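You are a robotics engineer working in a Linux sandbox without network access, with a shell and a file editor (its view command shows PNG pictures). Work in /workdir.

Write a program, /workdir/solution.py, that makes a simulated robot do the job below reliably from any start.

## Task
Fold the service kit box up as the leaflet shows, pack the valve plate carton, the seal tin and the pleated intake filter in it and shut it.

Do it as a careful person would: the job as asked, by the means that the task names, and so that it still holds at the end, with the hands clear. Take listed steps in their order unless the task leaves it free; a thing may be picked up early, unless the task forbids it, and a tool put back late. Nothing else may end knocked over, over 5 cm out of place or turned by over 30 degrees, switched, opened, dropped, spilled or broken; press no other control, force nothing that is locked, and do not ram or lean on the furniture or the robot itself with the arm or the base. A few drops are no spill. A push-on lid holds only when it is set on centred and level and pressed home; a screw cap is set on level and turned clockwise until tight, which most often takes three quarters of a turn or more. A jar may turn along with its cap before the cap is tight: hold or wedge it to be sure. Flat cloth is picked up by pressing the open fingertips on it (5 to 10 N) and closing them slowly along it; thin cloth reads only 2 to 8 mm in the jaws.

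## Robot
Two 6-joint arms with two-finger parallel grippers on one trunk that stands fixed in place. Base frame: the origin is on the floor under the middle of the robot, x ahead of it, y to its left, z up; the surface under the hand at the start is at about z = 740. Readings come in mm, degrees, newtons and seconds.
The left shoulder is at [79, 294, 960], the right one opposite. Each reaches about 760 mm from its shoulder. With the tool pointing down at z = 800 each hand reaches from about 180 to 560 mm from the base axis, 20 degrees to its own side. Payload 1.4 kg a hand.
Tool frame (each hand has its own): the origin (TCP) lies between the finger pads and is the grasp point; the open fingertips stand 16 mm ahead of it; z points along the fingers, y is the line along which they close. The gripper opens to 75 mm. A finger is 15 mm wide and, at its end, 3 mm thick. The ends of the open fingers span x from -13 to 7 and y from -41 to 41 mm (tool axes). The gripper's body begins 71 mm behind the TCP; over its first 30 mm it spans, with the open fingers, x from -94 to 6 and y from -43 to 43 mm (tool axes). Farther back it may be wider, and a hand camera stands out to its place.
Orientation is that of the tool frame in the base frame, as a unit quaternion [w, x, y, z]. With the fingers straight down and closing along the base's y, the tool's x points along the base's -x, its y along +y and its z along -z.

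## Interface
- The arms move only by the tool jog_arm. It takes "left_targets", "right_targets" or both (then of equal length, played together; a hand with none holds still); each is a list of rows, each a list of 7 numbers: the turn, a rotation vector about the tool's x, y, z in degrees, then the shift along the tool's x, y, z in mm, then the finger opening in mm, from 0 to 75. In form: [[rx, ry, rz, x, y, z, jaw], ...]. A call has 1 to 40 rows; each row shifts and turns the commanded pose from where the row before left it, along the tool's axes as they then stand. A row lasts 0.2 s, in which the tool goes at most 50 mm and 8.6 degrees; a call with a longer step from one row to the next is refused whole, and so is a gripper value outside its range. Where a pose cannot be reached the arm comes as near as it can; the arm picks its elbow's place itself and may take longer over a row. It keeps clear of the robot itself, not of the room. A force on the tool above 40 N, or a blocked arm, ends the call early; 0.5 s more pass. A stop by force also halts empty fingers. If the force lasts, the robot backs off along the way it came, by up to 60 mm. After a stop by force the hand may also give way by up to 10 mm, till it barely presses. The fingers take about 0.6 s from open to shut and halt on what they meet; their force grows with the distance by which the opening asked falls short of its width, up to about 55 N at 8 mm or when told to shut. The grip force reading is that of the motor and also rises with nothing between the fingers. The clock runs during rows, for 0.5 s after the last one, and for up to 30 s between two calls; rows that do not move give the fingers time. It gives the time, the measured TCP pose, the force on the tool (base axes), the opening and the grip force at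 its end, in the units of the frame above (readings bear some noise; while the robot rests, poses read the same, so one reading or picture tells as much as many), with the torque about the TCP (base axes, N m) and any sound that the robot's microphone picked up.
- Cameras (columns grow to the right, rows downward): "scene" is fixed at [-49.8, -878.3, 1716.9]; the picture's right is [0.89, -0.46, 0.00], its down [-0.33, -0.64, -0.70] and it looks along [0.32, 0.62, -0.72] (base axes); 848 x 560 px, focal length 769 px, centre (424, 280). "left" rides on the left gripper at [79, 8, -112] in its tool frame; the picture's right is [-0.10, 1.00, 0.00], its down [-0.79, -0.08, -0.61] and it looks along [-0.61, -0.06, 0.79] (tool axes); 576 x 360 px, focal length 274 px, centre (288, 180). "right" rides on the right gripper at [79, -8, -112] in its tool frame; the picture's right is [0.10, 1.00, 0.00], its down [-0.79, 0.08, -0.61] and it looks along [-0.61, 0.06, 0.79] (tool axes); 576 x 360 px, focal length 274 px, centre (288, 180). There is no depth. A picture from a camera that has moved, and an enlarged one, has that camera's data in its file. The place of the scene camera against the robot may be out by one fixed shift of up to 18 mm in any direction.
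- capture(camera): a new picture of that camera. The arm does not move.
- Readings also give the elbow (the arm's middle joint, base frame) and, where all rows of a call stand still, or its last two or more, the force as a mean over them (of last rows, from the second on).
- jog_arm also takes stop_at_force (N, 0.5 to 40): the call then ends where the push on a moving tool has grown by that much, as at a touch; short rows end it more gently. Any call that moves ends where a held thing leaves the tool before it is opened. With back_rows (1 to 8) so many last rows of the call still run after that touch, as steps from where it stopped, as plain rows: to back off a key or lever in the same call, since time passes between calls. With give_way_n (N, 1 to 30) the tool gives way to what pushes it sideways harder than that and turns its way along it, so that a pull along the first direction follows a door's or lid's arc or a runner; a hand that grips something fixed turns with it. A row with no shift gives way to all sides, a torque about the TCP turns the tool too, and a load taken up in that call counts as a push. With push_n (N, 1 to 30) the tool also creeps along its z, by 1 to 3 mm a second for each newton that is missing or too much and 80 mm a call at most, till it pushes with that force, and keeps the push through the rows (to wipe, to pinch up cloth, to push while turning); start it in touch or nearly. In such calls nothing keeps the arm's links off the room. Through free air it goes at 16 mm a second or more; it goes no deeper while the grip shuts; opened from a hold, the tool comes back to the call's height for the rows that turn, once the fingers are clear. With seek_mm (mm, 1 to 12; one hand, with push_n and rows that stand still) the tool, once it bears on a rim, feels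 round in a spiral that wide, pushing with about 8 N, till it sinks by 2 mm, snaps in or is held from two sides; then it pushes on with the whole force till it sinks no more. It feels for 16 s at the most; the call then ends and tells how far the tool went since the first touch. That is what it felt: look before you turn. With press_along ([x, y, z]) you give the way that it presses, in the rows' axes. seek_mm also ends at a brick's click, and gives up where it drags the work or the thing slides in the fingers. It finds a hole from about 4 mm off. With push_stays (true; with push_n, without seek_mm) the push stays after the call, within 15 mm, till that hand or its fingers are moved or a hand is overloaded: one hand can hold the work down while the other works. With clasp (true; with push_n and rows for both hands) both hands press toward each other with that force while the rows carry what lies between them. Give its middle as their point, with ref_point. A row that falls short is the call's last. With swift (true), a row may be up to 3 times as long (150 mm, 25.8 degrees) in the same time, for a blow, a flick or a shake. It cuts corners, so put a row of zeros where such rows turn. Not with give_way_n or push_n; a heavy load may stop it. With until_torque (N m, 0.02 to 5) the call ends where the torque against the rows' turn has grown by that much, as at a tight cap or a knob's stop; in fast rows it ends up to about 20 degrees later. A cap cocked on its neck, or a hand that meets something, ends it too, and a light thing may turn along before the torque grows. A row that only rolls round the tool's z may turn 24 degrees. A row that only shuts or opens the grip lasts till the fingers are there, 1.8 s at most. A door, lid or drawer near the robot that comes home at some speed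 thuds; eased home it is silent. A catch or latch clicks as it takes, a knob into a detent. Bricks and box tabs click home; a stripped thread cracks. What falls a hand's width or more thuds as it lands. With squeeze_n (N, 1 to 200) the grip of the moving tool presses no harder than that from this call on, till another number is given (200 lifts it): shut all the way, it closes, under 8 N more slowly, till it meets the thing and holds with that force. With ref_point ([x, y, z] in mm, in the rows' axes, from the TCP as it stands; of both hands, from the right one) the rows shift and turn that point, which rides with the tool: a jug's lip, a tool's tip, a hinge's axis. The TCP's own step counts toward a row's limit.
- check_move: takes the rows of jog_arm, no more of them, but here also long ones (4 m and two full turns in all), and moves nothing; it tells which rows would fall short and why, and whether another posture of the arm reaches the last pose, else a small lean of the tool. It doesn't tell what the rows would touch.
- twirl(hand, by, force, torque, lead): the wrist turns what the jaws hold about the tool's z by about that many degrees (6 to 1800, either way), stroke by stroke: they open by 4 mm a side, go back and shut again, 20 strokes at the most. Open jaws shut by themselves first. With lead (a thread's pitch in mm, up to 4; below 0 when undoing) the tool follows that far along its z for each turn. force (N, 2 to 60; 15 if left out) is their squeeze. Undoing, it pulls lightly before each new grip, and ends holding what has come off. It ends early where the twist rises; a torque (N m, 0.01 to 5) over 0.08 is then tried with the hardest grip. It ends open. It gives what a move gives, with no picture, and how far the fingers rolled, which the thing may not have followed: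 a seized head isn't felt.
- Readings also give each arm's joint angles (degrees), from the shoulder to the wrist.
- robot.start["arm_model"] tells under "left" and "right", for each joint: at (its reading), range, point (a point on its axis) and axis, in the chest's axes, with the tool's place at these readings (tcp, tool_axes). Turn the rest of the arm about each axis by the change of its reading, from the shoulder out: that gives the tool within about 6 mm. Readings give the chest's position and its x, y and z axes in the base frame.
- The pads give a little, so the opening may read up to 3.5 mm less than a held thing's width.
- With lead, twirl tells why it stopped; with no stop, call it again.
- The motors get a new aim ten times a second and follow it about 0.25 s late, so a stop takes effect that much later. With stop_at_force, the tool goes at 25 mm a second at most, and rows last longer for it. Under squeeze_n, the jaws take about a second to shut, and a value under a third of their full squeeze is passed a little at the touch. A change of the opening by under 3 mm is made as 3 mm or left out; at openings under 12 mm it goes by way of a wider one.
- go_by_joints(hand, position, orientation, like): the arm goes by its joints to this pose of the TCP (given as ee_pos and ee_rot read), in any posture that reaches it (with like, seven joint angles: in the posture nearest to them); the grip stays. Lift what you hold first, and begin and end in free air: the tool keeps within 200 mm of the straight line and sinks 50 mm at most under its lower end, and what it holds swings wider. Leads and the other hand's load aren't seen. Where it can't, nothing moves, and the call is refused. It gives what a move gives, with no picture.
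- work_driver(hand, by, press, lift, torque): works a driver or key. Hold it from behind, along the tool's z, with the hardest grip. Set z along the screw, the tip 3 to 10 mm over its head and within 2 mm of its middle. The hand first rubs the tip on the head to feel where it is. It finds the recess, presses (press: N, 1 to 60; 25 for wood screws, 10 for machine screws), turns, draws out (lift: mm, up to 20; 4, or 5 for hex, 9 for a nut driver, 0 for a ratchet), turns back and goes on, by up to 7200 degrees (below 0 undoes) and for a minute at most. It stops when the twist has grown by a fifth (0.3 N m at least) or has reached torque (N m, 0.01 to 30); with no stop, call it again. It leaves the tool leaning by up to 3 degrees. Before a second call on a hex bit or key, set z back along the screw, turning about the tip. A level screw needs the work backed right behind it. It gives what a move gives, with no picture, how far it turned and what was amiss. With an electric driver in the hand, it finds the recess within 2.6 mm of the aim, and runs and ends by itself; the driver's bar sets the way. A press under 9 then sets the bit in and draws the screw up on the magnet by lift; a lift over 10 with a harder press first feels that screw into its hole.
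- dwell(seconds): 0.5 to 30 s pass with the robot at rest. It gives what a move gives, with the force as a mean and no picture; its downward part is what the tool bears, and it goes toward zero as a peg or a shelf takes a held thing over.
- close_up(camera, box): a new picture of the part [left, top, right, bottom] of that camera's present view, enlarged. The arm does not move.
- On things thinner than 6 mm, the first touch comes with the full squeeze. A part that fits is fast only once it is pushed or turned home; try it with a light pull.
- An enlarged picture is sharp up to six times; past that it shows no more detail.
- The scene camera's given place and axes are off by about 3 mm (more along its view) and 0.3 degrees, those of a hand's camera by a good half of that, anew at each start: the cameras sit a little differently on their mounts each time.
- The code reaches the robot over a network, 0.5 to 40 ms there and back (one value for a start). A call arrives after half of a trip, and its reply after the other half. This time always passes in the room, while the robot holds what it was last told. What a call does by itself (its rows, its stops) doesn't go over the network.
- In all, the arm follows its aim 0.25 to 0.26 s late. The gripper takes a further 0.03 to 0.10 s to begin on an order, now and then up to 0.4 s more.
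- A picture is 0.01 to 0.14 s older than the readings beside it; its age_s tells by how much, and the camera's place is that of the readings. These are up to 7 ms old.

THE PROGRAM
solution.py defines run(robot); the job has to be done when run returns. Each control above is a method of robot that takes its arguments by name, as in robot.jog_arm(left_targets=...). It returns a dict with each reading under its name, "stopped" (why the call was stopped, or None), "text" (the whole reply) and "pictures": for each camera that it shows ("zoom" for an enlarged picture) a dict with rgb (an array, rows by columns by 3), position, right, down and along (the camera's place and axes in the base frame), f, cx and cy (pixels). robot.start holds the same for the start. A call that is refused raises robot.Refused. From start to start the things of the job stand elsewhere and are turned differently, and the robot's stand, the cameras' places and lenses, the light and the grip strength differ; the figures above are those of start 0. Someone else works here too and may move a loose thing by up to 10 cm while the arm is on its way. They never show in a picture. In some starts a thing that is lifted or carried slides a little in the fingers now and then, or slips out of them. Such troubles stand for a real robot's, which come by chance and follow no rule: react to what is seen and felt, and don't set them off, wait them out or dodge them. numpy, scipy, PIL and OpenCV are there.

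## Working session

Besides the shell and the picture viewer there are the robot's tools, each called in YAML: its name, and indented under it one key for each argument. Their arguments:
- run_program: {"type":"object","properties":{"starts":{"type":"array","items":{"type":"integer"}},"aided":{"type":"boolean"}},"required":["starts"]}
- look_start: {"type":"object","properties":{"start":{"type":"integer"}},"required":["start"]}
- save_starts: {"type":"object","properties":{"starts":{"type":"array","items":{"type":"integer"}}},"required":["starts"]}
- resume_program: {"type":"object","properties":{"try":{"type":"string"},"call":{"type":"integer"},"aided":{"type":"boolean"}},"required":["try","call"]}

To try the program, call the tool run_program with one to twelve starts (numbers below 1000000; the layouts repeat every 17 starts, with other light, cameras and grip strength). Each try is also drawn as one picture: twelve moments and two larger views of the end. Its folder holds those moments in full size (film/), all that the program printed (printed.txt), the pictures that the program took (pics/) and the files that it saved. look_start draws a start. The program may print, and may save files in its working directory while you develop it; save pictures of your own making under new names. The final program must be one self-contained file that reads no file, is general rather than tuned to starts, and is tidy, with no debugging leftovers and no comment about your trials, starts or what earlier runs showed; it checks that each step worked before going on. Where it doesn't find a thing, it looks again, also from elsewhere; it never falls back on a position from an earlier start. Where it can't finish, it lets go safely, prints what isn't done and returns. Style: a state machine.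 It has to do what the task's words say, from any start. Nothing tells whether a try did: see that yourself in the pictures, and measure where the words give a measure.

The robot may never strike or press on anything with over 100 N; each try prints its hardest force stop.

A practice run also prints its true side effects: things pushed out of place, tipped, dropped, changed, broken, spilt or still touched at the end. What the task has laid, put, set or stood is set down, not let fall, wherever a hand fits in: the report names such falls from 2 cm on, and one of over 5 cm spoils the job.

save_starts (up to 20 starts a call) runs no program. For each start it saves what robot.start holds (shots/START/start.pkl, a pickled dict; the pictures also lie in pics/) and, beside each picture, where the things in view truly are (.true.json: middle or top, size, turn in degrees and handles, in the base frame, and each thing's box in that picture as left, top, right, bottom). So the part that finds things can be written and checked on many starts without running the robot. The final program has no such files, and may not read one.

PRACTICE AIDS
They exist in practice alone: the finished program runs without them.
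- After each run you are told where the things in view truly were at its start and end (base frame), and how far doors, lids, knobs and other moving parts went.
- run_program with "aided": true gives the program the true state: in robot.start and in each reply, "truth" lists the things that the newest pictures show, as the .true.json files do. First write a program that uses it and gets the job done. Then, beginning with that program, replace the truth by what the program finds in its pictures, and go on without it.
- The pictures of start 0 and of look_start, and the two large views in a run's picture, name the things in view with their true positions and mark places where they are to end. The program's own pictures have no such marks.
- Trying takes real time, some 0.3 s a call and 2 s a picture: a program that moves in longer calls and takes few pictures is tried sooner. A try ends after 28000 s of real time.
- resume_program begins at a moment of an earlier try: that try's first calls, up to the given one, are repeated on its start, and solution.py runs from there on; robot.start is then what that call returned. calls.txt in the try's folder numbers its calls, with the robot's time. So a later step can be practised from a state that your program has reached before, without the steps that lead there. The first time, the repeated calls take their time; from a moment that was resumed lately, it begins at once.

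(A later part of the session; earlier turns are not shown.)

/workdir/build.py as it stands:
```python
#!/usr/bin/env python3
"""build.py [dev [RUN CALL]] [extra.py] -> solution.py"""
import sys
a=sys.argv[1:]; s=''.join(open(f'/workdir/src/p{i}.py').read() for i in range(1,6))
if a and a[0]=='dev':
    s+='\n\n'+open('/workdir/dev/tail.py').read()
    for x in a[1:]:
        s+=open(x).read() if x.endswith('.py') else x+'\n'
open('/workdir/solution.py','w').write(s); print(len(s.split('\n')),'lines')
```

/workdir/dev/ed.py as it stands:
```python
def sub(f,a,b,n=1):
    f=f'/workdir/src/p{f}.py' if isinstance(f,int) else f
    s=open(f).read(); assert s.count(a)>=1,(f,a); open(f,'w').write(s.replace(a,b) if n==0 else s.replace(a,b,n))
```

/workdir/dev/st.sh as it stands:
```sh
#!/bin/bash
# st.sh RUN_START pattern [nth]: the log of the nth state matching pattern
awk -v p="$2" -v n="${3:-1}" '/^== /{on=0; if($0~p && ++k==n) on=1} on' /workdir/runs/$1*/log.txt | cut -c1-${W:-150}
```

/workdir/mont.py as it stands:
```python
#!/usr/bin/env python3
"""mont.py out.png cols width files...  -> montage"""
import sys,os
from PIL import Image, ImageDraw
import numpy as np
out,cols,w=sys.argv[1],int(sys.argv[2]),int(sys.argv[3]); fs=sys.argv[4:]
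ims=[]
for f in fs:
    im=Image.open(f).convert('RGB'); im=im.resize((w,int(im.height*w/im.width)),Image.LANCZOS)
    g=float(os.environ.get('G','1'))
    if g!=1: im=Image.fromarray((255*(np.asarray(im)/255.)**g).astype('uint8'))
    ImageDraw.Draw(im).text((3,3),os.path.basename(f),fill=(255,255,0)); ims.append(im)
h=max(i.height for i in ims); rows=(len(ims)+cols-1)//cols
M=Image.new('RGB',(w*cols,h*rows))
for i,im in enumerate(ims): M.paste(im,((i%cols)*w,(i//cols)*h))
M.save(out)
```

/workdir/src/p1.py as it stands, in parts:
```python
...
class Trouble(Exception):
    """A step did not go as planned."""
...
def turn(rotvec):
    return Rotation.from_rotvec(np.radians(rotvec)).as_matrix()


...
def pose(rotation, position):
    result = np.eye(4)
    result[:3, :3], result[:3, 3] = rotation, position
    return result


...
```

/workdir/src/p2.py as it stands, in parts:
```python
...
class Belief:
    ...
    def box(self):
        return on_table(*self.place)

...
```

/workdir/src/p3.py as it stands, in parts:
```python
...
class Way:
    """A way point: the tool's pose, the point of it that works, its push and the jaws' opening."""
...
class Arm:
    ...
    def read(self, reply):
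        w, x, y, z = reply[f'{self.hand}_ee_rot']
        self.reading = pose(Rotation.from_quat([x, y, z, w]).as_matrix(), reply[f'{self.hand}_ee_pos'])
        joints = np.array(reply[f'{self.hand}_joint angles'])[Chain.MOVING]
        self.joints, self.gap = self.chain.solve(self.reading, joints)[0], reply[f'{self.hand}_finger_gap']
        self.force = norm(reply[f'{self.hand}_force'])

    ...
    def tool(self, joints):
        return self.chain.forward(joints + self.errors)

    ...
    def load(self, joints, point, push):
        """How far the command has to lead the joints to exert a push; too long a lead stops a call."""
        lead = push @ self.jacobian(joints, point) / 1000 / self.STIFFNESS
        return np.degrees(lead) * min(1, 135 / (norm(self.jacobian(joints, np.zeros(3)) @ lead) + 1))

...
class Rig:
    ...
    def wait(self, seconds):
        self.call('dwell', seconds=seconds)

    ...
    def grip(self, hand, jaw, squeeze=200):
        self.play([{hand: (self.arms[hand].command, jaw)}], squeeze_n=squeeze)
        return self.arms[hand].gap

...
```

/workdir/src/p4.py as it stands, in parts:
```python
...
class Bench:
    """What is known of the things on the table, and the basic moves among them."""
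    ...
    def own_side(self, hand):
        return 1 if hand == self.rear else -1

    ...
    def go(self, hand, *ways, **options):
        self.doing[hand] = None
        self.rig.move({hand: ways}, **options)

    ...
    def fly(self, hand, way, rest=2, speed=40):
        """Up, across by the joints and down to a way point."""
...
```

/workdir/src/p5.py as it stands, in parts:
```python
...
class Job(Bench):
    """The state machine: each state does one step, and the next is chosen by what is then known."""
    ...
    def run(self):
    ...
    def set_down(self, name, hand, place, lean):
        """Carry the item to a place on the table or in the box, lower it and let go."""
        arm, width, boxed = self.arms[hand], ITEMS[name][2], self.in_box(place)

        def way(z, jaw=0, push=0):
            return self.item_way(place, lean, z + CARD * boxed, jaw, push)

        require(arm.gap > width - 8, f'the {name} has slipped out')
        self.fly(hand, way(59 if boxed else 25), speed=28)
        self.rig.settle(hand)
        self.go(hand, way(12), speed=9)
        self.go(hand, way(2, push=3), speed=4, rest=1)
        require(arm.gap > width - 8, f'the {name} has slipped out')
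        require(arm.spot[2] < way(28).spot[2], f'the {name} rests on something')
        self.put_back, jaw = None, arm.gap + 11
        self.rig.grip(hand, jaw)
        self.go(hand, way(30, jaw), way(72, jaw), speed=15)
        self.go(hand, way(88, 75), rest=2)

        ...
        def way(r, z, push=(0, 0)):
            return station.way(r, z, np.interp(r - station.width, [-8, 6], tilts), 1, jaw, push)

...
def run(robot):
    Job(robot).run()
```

View /tmp/c.png

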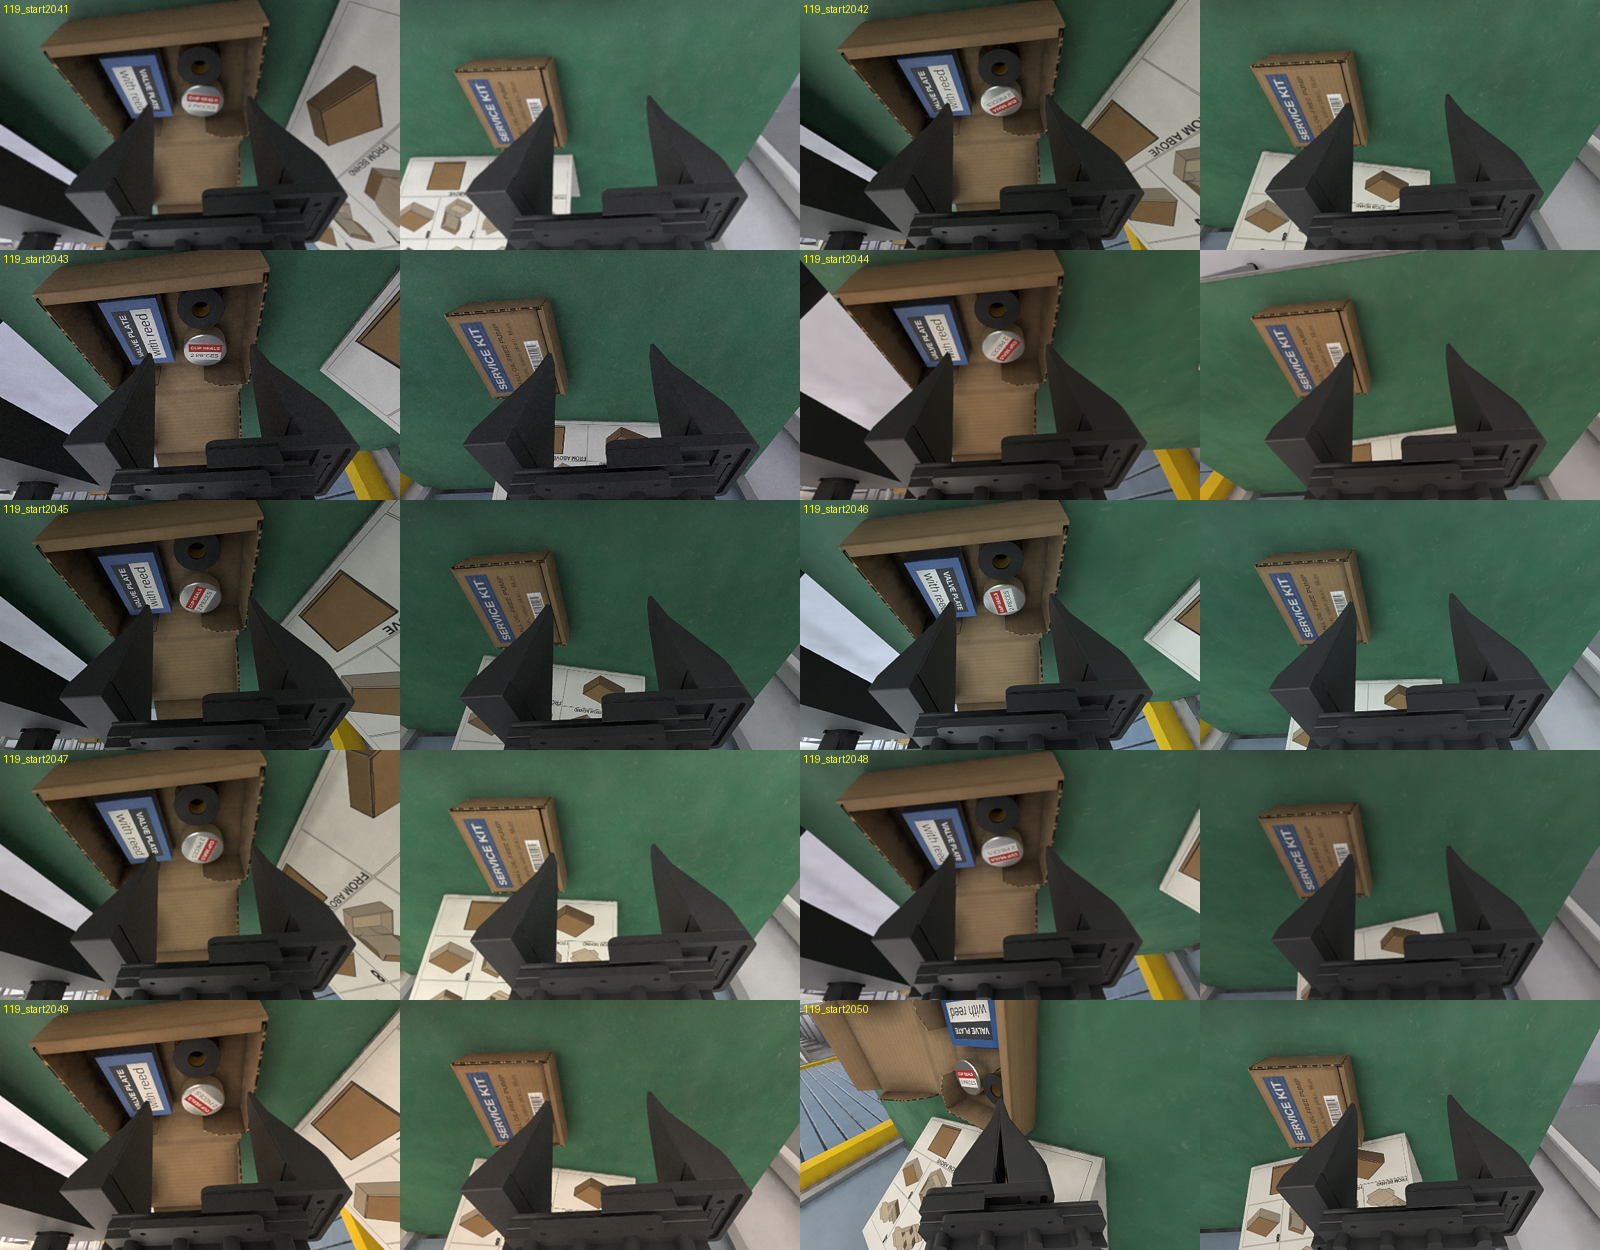

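```bash
cd /workdir; cat > dev/tl.py <<'EOF'
# list pictures of a run with camera positions: tl.py RUN_START from to
import sys,glob,json,os
d='/workdir/runs/'+sys.argv[1]
for f in sorted(glob.glob(d+'/pics/*.json'),key=lambda f:int(os.path.basename(f).split('_')[0])):
    n=int(os.path.basename(f).split('_')[0])
    if int(sys.argv[2])<=n<=int(sys.argv[3]) and 'true' not in f:
        j=json.load(open(f)); print(os.path.basename(f)[:-5],[round(x) for x in j['position']],end='; ')
print()
EOF
for s in 2044 2049 2050 2048; do python dev/tl.py 119_start$s 470 700; echo; done; python dev/tl.py 119_start2047 250 360
```

```text
483_right [320, 20, 962]; 485_right [408, -318, 931]; 487_right [409, -326, 892]; 494_right [367, -158, 913]; 504_right [366, -156, 932]; 507_left [332, 322, 921]; 509_left [334, 325, 886]; 516_left [430, 39, 916]; 529_left [168, 232, 1113]; 530_right [161, -242, 1119]; 532_left [260, 228, 1095]; 533_right [252, -244, 1103]; 536_left [442, 346, 922]; 538_left [454, 347, 887]; 547_left [439, 98, 918]; 556_left [437, 98, 930]; 558_left [319, 141, 917]; 564_right [308, -420, 943]; 586_left [219, 130, 1069]; 

477_right [289, -344, 934]; 487_right [290, -330, 934]; 490_right [307, 40, 946]; 505_right [314, 35, 954]; 507_right [409, -303, 929]; 509_right [411, -315, 893]; 516_right [358, -141, 912]; 527_right [356, -141, 928]; 530_left [267, 257, 972]; 532_left [218, 227, 941]; 534_left [274, 227, 938]; 550_left [214, 132, 926]; 552_left [242, 359, 887]; 558_left [435, 58, 915]; 568_left [441, 60, 925]; 571_left [313, 252, 928]; 573_left [312, 253, 891]; 583_left [161, 241, 1117]; 584_right [165, -243, 1111]; 586_left [253, 244, 1099]; 587_right [256, -240, 1096]; 591_left [326, 148, 926]; 593_left [335, 145, 893]; 603_left [445, 116, 913]; 611_left [443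, 114, 926]; 613_left [326, 157, 920]; 618_right [284, -406, 935]; 641_left [217, 140, 1074]; 

472_right [297, -354, 928]; 475_right [303, 30, 939]; 490_right [310, 27, 956]; 492_right [145, -523, 958]; 494_right [93, -507, 892]; 501_right [371, -138, 917]; 511_right [376, -138, 939]; 514_left [218, 247, 924]; 516_left [351, 367, 886]; 522_left [442, 46, 912]; 530_left [443, 46, 926]; 533_left [319, 250, 925]; 535_left [321, 251, 889]; 537_left [272, 210, 893]; 545_left [449, 104, 916]; 557_left [165, 237, 1115]; 558_right [172, -247, 1112]; 560_left [256, 239, 1098]; 561_right [262, -241, 1098]; 566_left [333, 150, 915]; 574_right [297, -422, 927]; 576_right [311, -428, 998]; 599_left [221, 138, 1070]; 

471_right [296, -353, 929]; 480_right [297, -350, 931]; 490_right [297, -345, 930]; 494_right [312, 37, 942]; 508_right [316, 37, 958]; 510_right [407, -393, 923]; 512_right [416, -400, 886]; 526_left [175, 237, 1109]; 527_right [172, -240, 1114]; 529_left [268, 234, 1090]; 530_right [266, -240, 1096]; 534_right [385, -383, 921]; 536_right [396, -387, 890]; 545_right [373, -136, 915]; 556_right [370, -134, 930]; 559_left [314, 452, 922]; 561_left [316, 442, 884]; 568_left [443, 50, 916]; 579_left [443, 51, 923]; 581_left [380, 249, 921]; 583_left [388, 249, 885]; 592_left [448, 110, 912]; 602_left [447, 108, 926]; 604_left [328, 155, 912]; 610_right [301, -408, 932]; 631_left [226, 131, 1064]; 

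263_right [301, -207, 939]; 271_left [262, 150, 905]; 287_right [277, -91, 926]; 293_left [310, 204, 931]; 317_left [162, 239, 1117]; 318_right [165, -232, 1116]; 320_left [254, 240, 1100]; 321_right [259, -230, 1097]; 326_right [279, -93, 928]; 332_left [306, 202, 929]; 358_right [281, -301, 891]; 
```

```bash
cd /workdir; R=runs/119_start; python mont.py /tmp/c.png 3 520 ${R}2044/pics/516_left.png ${R}2044/pics/532_left.png ${R}2044/pics/533_right.png ${R}2049/pics/573_left.png ${R}2049/pics/586_left.png ${R}2049/pics/593_left.png ${R}2047/pics/293_left.png ${R}2047/pics/320_left.png ${R}2047/pics/332_left.png; sed -n '/^293 /,/^31[0-5] /p' ${R}2047/calls.txt | tr '\n' ';'; echo; sed -n '/^516 /,/^529 /p' ${R}2044/calls.txt | tr '\n' ';'; echo;  sed -n '/^573 /,/^583 /p' ${R}2049/calls.txt | tr '\n' ';'
```

```text
293 523.1 s jog_arm;294 524.0 s jog_arm;295 525.8 s jog_arm;296 526.7 s jog_arm;297 527.6 s jog_arm;298 528.5 s jog_arm;299 530.1 s jog_arm;300 531.2 s jog_arm;301 532.5 s jog_arm;302 533.5 s jog_arm;303 535.4 s jog_arm;304 537.0 s jog_arm;305 539.3 s jog_arm;306 540.2 s jog_arm;307 540.9 s jog_arm;308 542.1 s jog_arm;309 543.2 s jog_arm;310 544.1 s jog_arm;
516 868.8 s jog_arm;517 871.4 s jog_arm;518 872.1 s jog_arm;519 874.5 s jog_arm;520 876.0 s jog_arm;521 876.9 s jog_arm;522 877.9 s jog_arm;523 880.0 s jog_arm;524 880.7 s jog_arm;525 881.4 s jog_arm;526 883.6 s jog_arm;527 885.3 s jog_arm;528 887.1 s jog_arm;529 888.4 s jog_arm;
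573 989.4 s jog_arm;574 990.4 s jog_arm;575 991.4 s jog_arm;576 993.4 s jog_arm;577 994.1 s jog_arm;578 994.9 s jog_arm;579 997.0 s jog_arm;580 998.8 s jog_arm;581 1000.6 s jog_arm;582 1001.9 s jog_arm;583 1003.7 s jog_arm;
```

View /tmp/c.png

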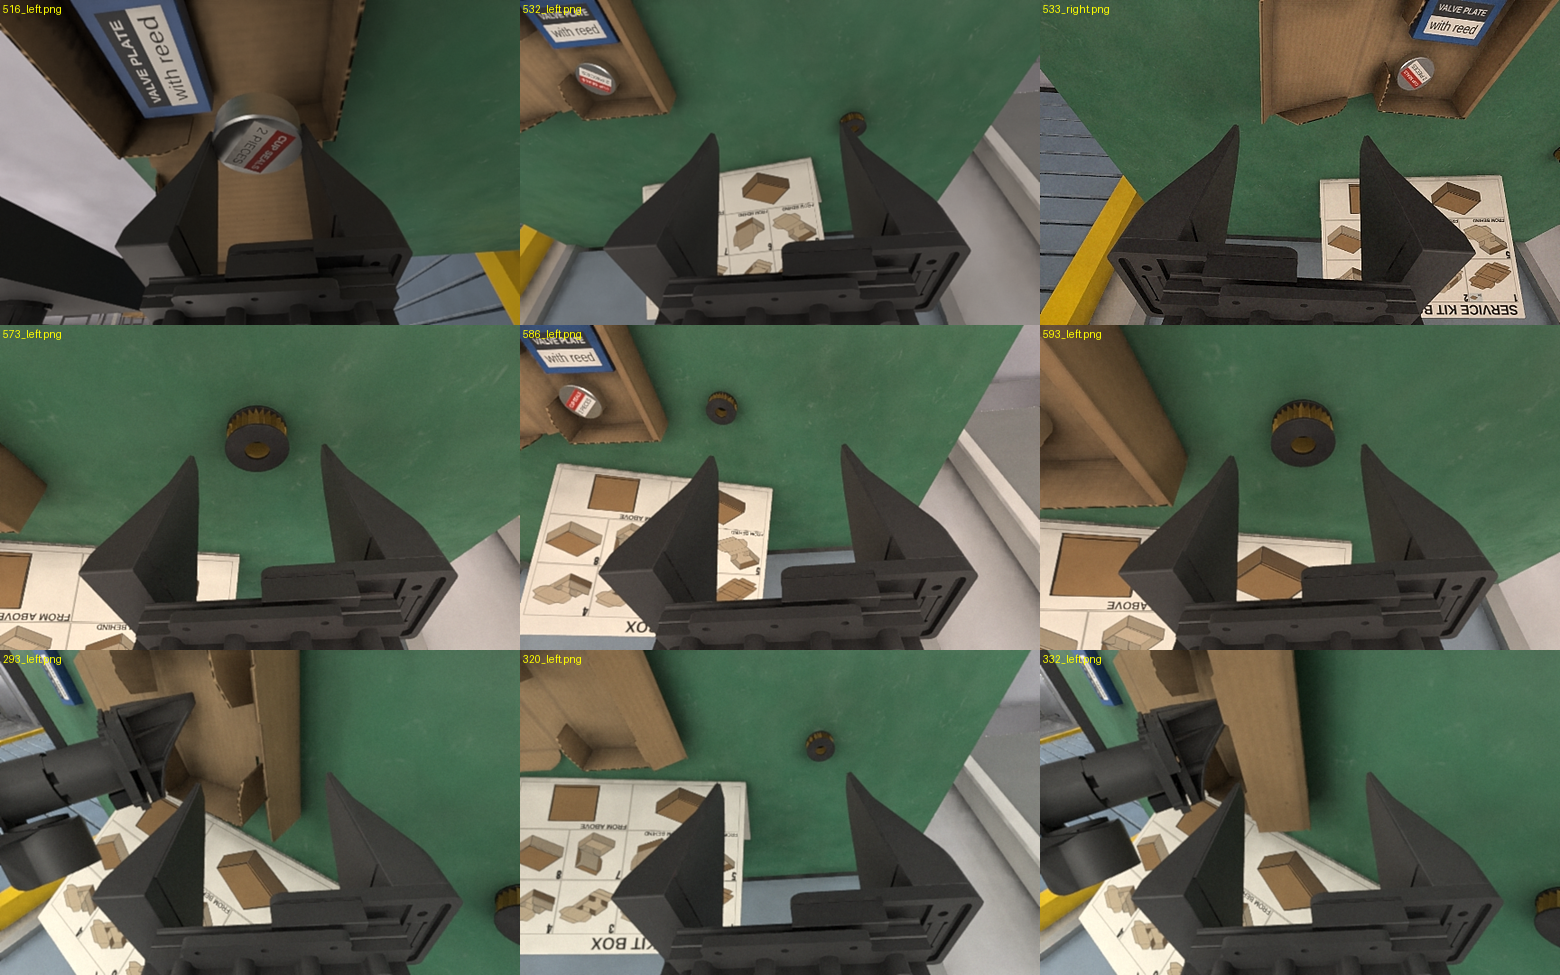

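```bash
cd /workdir; grep "^==" runs/118_start135/log.txt | tail -7 | cut -c1-150; W=170 dev/st.sh 118_start135 pack | cut -c1-170; cat > /tmp/e.py <<'EOF'
exec(open('dev/ed.py').read())
sub(5,"""        self.put_back, jaw = None, arm.gap + 11
        self.rig.grip(hand, jaw)
""","""        self.put_back, jaw = None, arm.gap + 11
        self.go(hand, Way(arm.tool(arm.joints)))  # or the fingers would strike down as they open
        self.rig.grip(hand, jaw)
""")
EOF
python /tmp/e.py; cat > dev/drop.py <<'EOF'
def EXTRA(job):
    real=Bench.hover; todo=dict(DROPS)
    def hover(s,hand,way):
        f=sys._getframe(1)
        if f.f_code.co_name=='pack' and f.f_locals['name'] in todo:
            x,y,z,yaw=todo.pop(f.f_locals['name'])
            slot=pose(turn([0,0,90*s.own_side(hand)+yaw]),[x,y,0]); fr=s.belief.box@slot
            s.fly(hand,s.way([0,0,z],(15,0),(1,0),jaw=0,frame=fr)); s.rig.grip(hand,75); s.rig.wait(1)
            raise Trouble('test drop')
        real(s,hand,way)
    Job.hover=hover
    job.run()
EOF
```

```text
== 410 t=678 fold flap right
== 432 t=712 tip
== 449 t=746 pack carton items [('carton', '545,-422,67'), ('tin', '526,222,0'), ('filter', '605,154,0')]
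== 472 t=787 pack tin items [('tin', '526,222,0'), ('filter', '605,154,0')]
== 496 t=823 pack filter items [('filter', '605,154,0')]
== 517 t=859 shut
== 543 t=910 None
== 449 t=746 pack carton items [('carton', '545,-422,67'), ('tin', '526,222,0'), ('filter', '605,154,0')]
 450 sight:1337 r[-148,375,79] e[2,1,-2] g75 |
  look 451 r FAILED 0/0 box4,2,0
 452 sight:1337 r[-161,409,53] e[-4,0,6] g75 |
  look 453 r FAILED 0/18 box4,2,0
 454 pick:1364 r[-159,405,38] e[-1,1,3] g75 |
 458 pick:1366 r[-161,398,6] e[0,2,2] g75 |
 459 pick:1367 grip r[-160,398,5] e[1,2,1] g58 |
 460 pick:1371 r[-161,409,60] e[-5,1,-3] g58 | carton=542,-431,803,1
 461 pack:1425 r[39,8,68] e[6,3,-7] g58 | carton=354,-24,811,1
  look 462 r 81/0 box5,1,-0
 463 set_down:1382 r[39,8,54] e[6,3,-8] g58 | carton=355,-23,796,1
 467 set_down:1384 r[34,4,15] e[1,0,0] g58 | carton=361,-21,758,0
 468 set_down:1385 r[35,5,9] e[2,1,4] f[0,0,-3] g58 | carton=361,-22,752,0
 469 set_down:1389 grip r[34,5,6] e[1,1,1] f[0,0,-3] g69 |
 470 set_down:1390 r[28,0,77] e[-5,-5,2] g69 |
 471 set_down:1391 r[30,1,96] e[-3,-3,5] g75 |
  look 472 r 123/0 box5,2,-0
```

```bash
cd /workdir; python build.py dev "RESUME='118_start135'" "STOP=lambda j,name: len(Dev.troubles)>7 or name=='shut'" "DROPS={'carton':(-10,170,135,20),'tin':(-20,-70,85,0),'filter':(-20,-100,70,0)}" dev/drop.py
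```

```text
2029 lines
```

resume_program:
  try: "118_start135"
  call: 449
  aided: true

```text
start 135: the program ran to its end; ended at 1366 s after 349 calls; force stops 0; side effects: kit seals was dropped, not set down; seal tin was let fall 7 cm into its place; picture: runs/120_start135/film.png
truly, at the start (base frame, mm): service kit box middle [459.0, -34.0, 741.0], turned -178.0 degrees; valve plate carton middle [540.0, -422.0, 749.0], turned 66.0 degrees; service kit box inside top [459.0, -36.0, 743.0], turned -178.0 degrees; seal tin middle [525.0, 221.0, 750.0], turned 13.0 degrees; pleated intake filter middle [608.0, 147.0, 751.0], turned 64.0 degrees; service kit box right back ear middle [353.0, -134.0, 741.0], turned to 0.0 degrees (shut 90.0, open 0.0); service kit box right side middle [348.0, -39.0, 741.0], turned to 0.0 degrees (shut 90.0, open 0.0); service kit box right lid wing middle [367.0, -227.0, 741.0], turned to 0.0 degrees (shut 90.0, open 0.0); service kit box back wall middle [463.0, -130.0, 741.0], turned to -0.0 degrees (shut 90.0, open 0.0); service kit box lid middle [467.0, -220.0, 741.0], turned to -0.0 degrees (shut 90.0, open 0.0); service kit box right front ear middle [344.0, 58.0, 741.0], turned to -0.0 degrees (shut 90.0, open 0.0); service kit box lid flap middle [471.0, -306.0, 741.0], turned to 0.0 degrees (shut 90.0, open 0.0); service kit box front wall middle [455.0, 62.0, 741.0], turned to -0.0 degrees (shut 90.0, open 0.0); service kit box wall top middle [454.0, 89.0, 741.0], turned to -0.0 degrees (shut 90.0, open 0.0); service kit box left back ear middle [573.0, -124.0, 741.0], turned to 0.0 degrees (shut 90.0, open 0.0); service kit box left lid wing middle [567.0, -219.0, 741.0], turned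 to 0.0 degrees (shut 90.0, open 0.0)
truly, at the end (base frame, mm): service kit box middle [380.0, -40.0, 741.0], turned -175.0 degrees; valve plate carton middle [346.0, -51.0, 752.0], turned -86.0 degrees; service kit box inside top [380.0, -42.0, 743.0], turned -175.0 degrees; seal tin middle [393.0, 86.0, 750.0], turned 82.0 degrees; pleated intake filter middle [608.0, 147.0, 751.0], turned 64.0 degrees; service kit box lid flap middle [400.0, -275.0, 840.0], turned to 62.4 degrees (shut 90.0, open 0.0); service kit box right lid wing middle [316.0, -216.0, 809.0], turned to 99.7 degrees (shut 90.0, open 0.0); service kit box lid middle [395.0, -214.0, 792.0], turned to -0.9 degrees (shut 90.0, open 0.0); service kit box left lid wing middle [475.0, -202.0, 809.0], turned to 94.1 degrees (shut 90.0, open 0.0); service kit box right back ear middle [326.0, -114.0, 766.0], turned to 88.9 degrees (shut 90.0, open 0.0); service kit box back wall middle [388.0, -133.0, 752.0], turned to 26.4 degrees (shut 90.0, open 0.0); service kit box left back ear middle [446.0, -104.0, 766.0], turned to 88.5 degrees (shut 90.0, open 0.0); service kit box right side middle [293.0, -48.0, 766.0], turned to 89.0 degrees (shut 90.0, open 0.0); service kit box wall top middle [374.0, 28.0, 790.0], turned to 83.1 degrees (shut 90.0, open 0.0); service kit box front wall middle [374.0, 31.0, 766.0], turned to 89.4 degrees (shut 90.0, open 0.0); service kit box inner wall middle [374.0, 24.0, 767.0], turned to 95.9 degrees (shut 90.0, open 0.0)
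truly, parts that move: service kit box right back ear turns from 90 (shut) to 0 (open) degrees: 0 at the start, -8.2 to 155.1 on the way, 88.9 at the end; service kit box right side turns from 90 (shut) to 0 (open) degrees: 0 at the start, 0 to 138.5 on the way, 89 at the end; service kit box right lid wing turns from 90 (shut) to 0 (open) degrees: 0 at the start, 0 to 172 on the way, 99.7 at the end; service kit box back wall turns from 90 (shut) to 0 (open) degrees: -0 at the start, -1.8 to 66.8 on the way, 26.4 at the end; service kit box lid turns from 90 (shut) to 0 (open) degrees: -0 at the start, -0.9 to 1.4 on the way, -0.9 at the end; service kit box right front ear turns from 90 (shut) to 0 (open) degrees: -0 at the start, -8.2 to 138.4 on the way, 89.6 at the end; service kit box lid flap turns from 90 (shut) to 0 (open) degrees: 0 at the start, 0 to 114.2 on the way, 62.4 at the end; service kit box front wall turns from 90 (shut) to 0 (open) degrees: -0 at the start, -0 to 92.1 on the way, 89.4 at the end
pack carton failed: test drop
drag side- right failed: the box is not to be seen
drag side+ left failed: the box is not to be seen
tip failed: the box is not to be seen
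pack tin failed: test drop
Not done: no success with survey - the box is not shut; not packed: tin, filter
end: calls 798 clock 1365.5 states 15
```

```bash
cd /workdir; cut -c1-170 runs/120_start135/log.txt | grep -vE "park|withdraw|survey:" | head -120
```

```text
RESUME /workdir/runs/118_start135/snaps.pkl 449 0.55
== 449 t=746 pack carton items [('carton', '545,-422,67'), ('tin', '526,222,0'), ('filter', '605,154,0')]
 450 sight:1337 r[-149,376,79] e[2,1,-2] g75 | front=89 top=83 inner=96 back=28 flap=63 side+=89 side-=89 fe+=90 fe-=90 be+=89 be-=89 wing+=100 wing-=94 box=393,-24,741,1
  look 451 r FAILED 0/0 box4,2,0
 452 sight:1337 r[-161,409,53] e[-5,-1,6] g75 |
  look 453 r FAILED 0/26 box4,2,0
 454 pick:1364 r[-158,405,37] e[-1,1,2] g75 |
 458 pick:1366 r[-161,398,8] e[-1,1,4] g75 |
 459 pick:1367 grip r[-159,397,5] e[1,1,1] g58 |
 460 pick:1371 r[-159,409,60] e[-3,2,-3] g58 | carton=539,-431,803,1
 461 hover:2024 r[-7,170,130] e[3,0,-5] g58 | carton=393,-188,875,0
 462 hover:2024 grip r[-7,170,130] e[3,0,-5] g75 | box=393,-32,775,178 carton=392,-192,752,0
 463 hover:2024 wait |
TROUBLE 463 test drop
 464 set_down:1382 r[-160,397,25] e[-1,0,0] g0 |
 465 set_down:1384 r[-163,398,18] e[-3,1,6] g0 |
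 466 set_down:1385 r[-158,396,2] e[2,0,-0] f[0,0,-3] g0 |
  look 474 l FAILED 10/202 box4,10,0 top=90(83)
  look 474 r FAILED 11/420 box4,10,0 top=90(83)
  look 474 l FAILED 1/128 box4,10,0 top=90(83)
  look 474 r FAILED 3/252 box4,10,0 top=90(83)
  look 477 l FAILED 0/72 box4,10,0 top=90(83)
  look 477 r FAILED 2/234 box4,10,0 top=90(83)
  look 480 l FAILED 4/127 box4,10,0 top=90(83)
  look 480 r FAILED 0/193 box4,10,0 top=90(83)
  look 483 l FAILED 0/0 box4,10,0 top=90(83)
  look 483 r FAILED 0/0 box4,10,0 top=90(83)
  look 486 l FAILED 4/112 box4,10,0 top=90(83)
  look 486 r 323/19 box7,4,0 front=60(89) top=30(83) inner=30(96) back=4(28) side-=83(89)
== 486 t=811 drag side- right
 488 hover:1073 r[-90,33,77] e[0,-2,2] g50 |
  look 489 r FAILED 10/127 box7,4,0 front=60(89) top=30(83) inner=30(96) back=4(28) side-=83(89)
 490 hover:1074 r[-126,11,174] e[-5,-7,5] g50 |
  look 491 r FAILED 0/152 box7,4,0 front=60(89) top=30(83) inner=30(96) back=4(28) side-=83(89)
TROUBLE 491 the box is not to be seen
  look 499 l FAILED 27/186 box7,4,0 top=90(83) back=4(28)
  look 499 r FAILED 31/198 box7,4,0 top=90(83) back=4(28)
  look 499 l FAILED 25/112 box7,4,0 top=90(83) back=4(28)
  look 499 r FAILED 15/150 box7,4,0 top=90(83) back=4(28)
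  look 502 l FAILED 0/85 box7,4,0 top=90(83) back=4(28)
  look 502 r FAILED 16/193 box7,4,0 top=90(83) back=4(28)
  look 505 l FAILED 7/133 box7,4,0 top=90(83) back=4(28)
  look 505 r FAILED 15/113 box7,4,0 top=90(83) back=4(28)
  look 508 l FAILED 0/0 box7,4,0 top=90(83) back=4(28)
  look 508 r FAILED 0/0 box7,4,0 top=90(83) back=4(28)
  look 511 l FAILED 13/107 box7,4,0 top=90(83) back=4(28)
  look 511 r 293/52 box7,7,0 top=90(83) back=3(28) side-=82(89)
== 511 t=853 drag side+ left
 513 hover:1073 l[93,-41,76] e[2,-6,1] g50 | box=381,-47,776,184 carton=398,-205,752,0
  look 514 l FAILED 3/232 box19,22,-6 top=90(83) back=3(29) side-=82(89)
 515 hover:1074 l[89,-35,162] e[-1,0,-3] g50 |
  look 516 l FAILED 13/209 box19,22,-6 top=90(83) back=3(29) side-=82(89)
TROUBLE 516 the box is not to be seen
  look 524 l FAILED 40/162 box19,22,-6 top=90(83) back=3(29)
  look 524 r FAILED 105/135 box19,22,-6 top=90(83) back=3(29)
  look 524 l FAILED 12/113 box19,22,-6 top=90(83) back=3(29)
  look 524 r FAILED 39/131 box19,22,-6 top=90(83) back=3(29)
  look 527 l FAILED 1/74 box19,22,-6 top=90(83) back=3(29)
  look 527 r FAILED 60/131 box19,22,-6 top=90(83) back=3(29)
  look 530 l FAILED 5/134 box19,22,-6 top=90(83) back=3(29)
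  look 530 r FAILED 14/139 box19,22,-6 top=90(83) back=3(29)
  look 533 l FAILED 0/0 box19,22,-6 top=90(83) back=3(29)
  look 533 r FAILED 0/0 box19,22,-6 top=90(83) back=3(29)
  look 536 l 86/6 box9,-80,-14 top=92(83) back=3(29)
  look 536 r 314/27 box5,7,0 front=60(89) top=30(83) inner=30(96) back=2(29) side-=79(89) wing+=94(100)
== 536 t=893 move_aside carton items [('carton', '404,-208,119'), ('tin', '527,228,0'), ('filter', '607,151,0')]
 538 sight:1337 r[5,144,87] e[0,1,-1] g75 |
  look 539 r FAILED 37/76 box5,7,0 front=60(89) top=30(83) inner=30(96) back=2(29) side-=79(89) wing+=94(100)
 540 sight:1337 r[4,151,54] e[0,2,-0] g75 |
  look 541 r FAILED 32/74 box5,7,0 front=60(89) top=30(83) inner=30(96) back=2(29) side-=79(89) wing+=94(100)
 542 pick:1364 r[1,155,39] e[0,1,-2] g75 |
 545 pick:1366 r[-2,163,10] e[0,0,-1] g75 |
 546 pick:1367 grip r[-3,163,10] e[0,0,-1] g58 |
 547 pick:1371 r[-4,150,68] e[-6,0,-2] g58 | box=381,-42,766,184 carton=397,-195,809,0
 548 set_down:1382 r[-68,364,21] e[5,-2,-4] g58 | box=380,-40,741,185 carton=479,-398,762,3
 550 set_down:1384 r[-72,365,12] e[1,-1,-0] g58 | carton=484,-399,753,3
 551 set_down:1385 r[-72,365,7] e[1,-1,5] f[0,0,-3] g58 | carton=484,-399,749,0
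 552 set_down:1389 r[-72,365,8] e[0,0,1] g58 |
 553 set_down:1390 grip r[-72,365,8] e[0,-1,1] g69 |
 554 set_down:1391 r[-76,366,69] e[-2,0,-3] g69 |
 555 set_down:1392 r[-73,365,84] e[1,-1,-4] g75 |
== 555 t=932 tip
 556 hover:1073 r[2,-70,74] e[2,-2,-1] g50 |
  look 557 r FAILED 3/139 box6,0,-1 front=60(89) top=30(83) inner=30(96) back=2(26) side-=79(89) wing+=94(100)
 558 hover:1074 r[-25,-89,170] e[-3,-4,6] g50 |
  look 559 r FAILED 4/163 box6,0,-1 front=60(89) top=30(83) inner=30(96) back=2(26) side-=79(89) wing+=94(100)
TROUBLE 559 the box is not to be seen
  look 567 l 246/0 box4,4,0 top=90(83) wing+=94(100)
  look 567 r 366/4 box5,1,0 top=90(83) wing+=93(100)
  look 567 l 128/0 box5,2,0 top=90(83) wing+=93(100)
  look 567 r 218/3 box5,1,0 top=90(83) wing+=93(100)
== 567 t=949 pack carton items [('carton', '490,-399,0'), ('tin', '527,222,0'), ('filter', '610,151,0')]
 569 sight:1337 r[-49,368,82] e[0,3,1] g75 |
  look 570 r FAILED 7/16 box5,1,0 top=90(83) wing+=93(100)
 571 sight:1337 r[-53,362,44] e[6,-3,-4] g75 |
  look 572 r FAILED 0/10 box5,1,0 top=90(83) wing+=93(100)
 573 pick:1364 r[-67,366,41] e[-4,2,6] g75 |
 576 pick:1366 r[-75,366,6] e[-3,1,2] g75 |
 577 pick:1367 grip r[-75,365,6] e[-4,0,2] g58 |
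 578 pick:1371 r[-62,363,58] e[-2,-1,-5] g58 | carton=471,-397,801,1
 579 hover:1073 r[37,4,69] e[4,-1,-6] g58 | carton=346,-51,811,2
  look 580 r 79/0 box5,1,0 top=90(83) wing+=93(100)
 581 set_down:1382 r[37,7,54] e[4,2,-8] g58 | carton=345,-52,798,2
 584 set_down:1384 r[35,5,15] e[2,1,-0] g58 | carton=347,-50,759,1
 585 set_down:1385 r[36,6,8] e[3,2,3] f[0,0,-3] g58 | carton=346,-51,752,0
 586 set_down:1389 r[36,6,8] e[0,0,1] g58 |
 587 set_down:1390 grip r[38,7,8] e[1,1,1] g69 |
 588 set_down:1391 r[32,4,74] e[-1,-1,-1] g69 |
 589 set_down:1392 r[34,6,90] e[1,1,-1] g75 |
  look 590 r 128/0 box5,1,-0 top=90(83) wing+=93(100)
== 590 t=984 pack tin items [('tin', '527,222,0'), ('filter', '610,151,0')]
 592 sight:1337 l[-143,-249,86] e[-2,1,5] g75 |
  look 593 l FAILED 0/0 box5,1,-0 top=90(83) wing+=93(100)
 594 sight:1337 l[-151,-249,46] e[1,1,-2] g75 |
  look 595 l FAILED 0/0 box5,1,-0 top=90(83) wing+=93(100)
 596 pick:1364 l[-158,-250,38] e[-2,0,3] g75 |
 600 pick:1366 l[-164,-250,7] e[1,0,3] g75 |
 601 pick:1367 grip l[-167,-250,8] e[-3,0,4] g51 |
 602 pick:1371 l[-158,-251,64] e[-5,0,0] g51 | tin=516,224,806,0
 603 hover:2024 l[-22,-71,83] e[-2,-1,-2] g51 | tin=397,34,824,1
```

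```bash
cd /workdir; cut -c1-170 runs/120_start135/log.txt | grep -vE "park|withdraw|survey:" | sed -n 121,150p; ls runs/120_start135/pics | grep png | tail -32 | tr '\n' ' '
```

```text
 604 hover:2024 grip l[-22,-70,83] e[-2,0,-2] g75 | tin=393,86,750,180
 605 hover:2024 wait |
TROUBLE 605 test drop
 606 set_down:1382 l[-166,-251,27] e[-1,-1,2] g0 |
 610 set_down:1384 l[-166,-251,17] e[-1,-1,5] g0 |
 611 set_down:1385 l[-161,-252,3] e[4,-2,1] f[0,0,-3] g0 |
  look 619 l 241/0 box5,2,0 top=90(83) wing+=93(100)
  look 619 r 347/5 box5,1,0 top=90(83) wing+=93(100)
  look 619 l 128/0 box5,2,0 top=90(83) wing+=93(100)
  look 619 r 193/0 box5,1,0 top=90(83) wing+=93(100)
  look 622 l 62/0 box5,1,-0 top=90(83) wing+=93(100)
  look 622 r 213/0 box4,1,-0 top=90(83) wing+=93(100)
  look 625 l 124/0 box4,2,-0 top=90(83) wing+=93(100)
  look 625 r 252/7 box4,1,-0 top=90(83) wing+=92(100)
  look 628 l FAILED 0/0 box4,1,-0 top=90(83) wing+=92(100)
  look 628 r FAILED 0/0 box4,1,-0 top=90(83) wing+=92(100)
  look 631 l 126/0 box4,2,-0 top=90(83) wing+=92(100)
  look 631 r 259/0 box5,2,-0 top=90(83)
 633 hover:1073 r[22,17,151] e[2,-3,1] g75 |
  look 634 r 134/0 box4,1,0
  look 635 r 140/0 box4,1,0
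== 635 t=1060 survey
  look 642 l 234/0 box4,1,0
  look 642 r 347/2 box4,1,0
  look 642 l 130/0 box5,2,0
  look 642 r 193/2 box5,1,0
  look 645 l 65/0 box4,1,0
  look 645 r 214/0 box4,1,0
  look 648 l 124/0 box4,2,0
  look 648 r 237/3 box4,1,-0
804_left.png 805_right.png 809_right.png 810_right.png 813_left.png 814_right.png 816_left.png 817_right.png 819_left.png 820_right.png 822_left.png 823_right.png 825_left.png 826_right.png 828_left.png 829_right.png 832_right.png 833_right.png 836_left.png 837_right.png 839_left.png 840_right.png 842_left.png 843_right.png 845_left.png 846_right.png 848_left.png 849_right.png 852_left.png 853_right.png 856_right.png 857_right.png 
```

View /workdir/runs/120_start135/film.png

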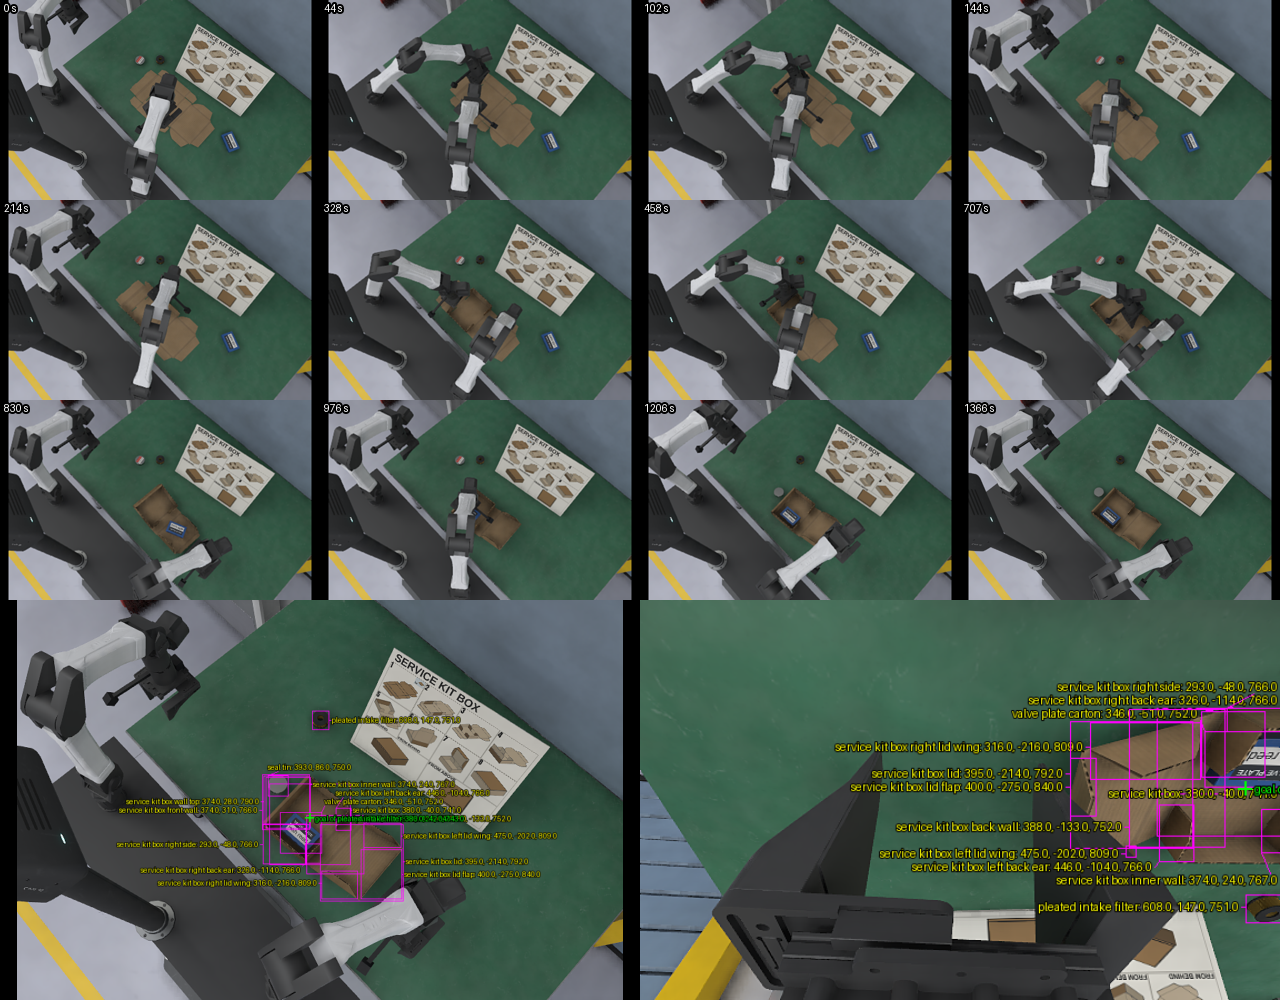

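```bash
cd /workdir && ls && diff -r src bak/src_119; wc -l src/*.py; cp bak/solution_119.py solution.py && python -m py_compile solution.py && echo restored
```

```text
bak
build.py
dev
mont.py
pics
runs
shots
solution.py
src
start0
v
diff -r src/p5.py bak/src_119/p5.py
202d201
<         self.go(hand, Way(arm.tool(arm.joints)))  # or the fingers would strike down as they open
  234 src/p1.py
  421 src/p2.py
  321 src/p3.py
  211 src/p4.py
  725 src/p5.py
 1912 total
restored
```

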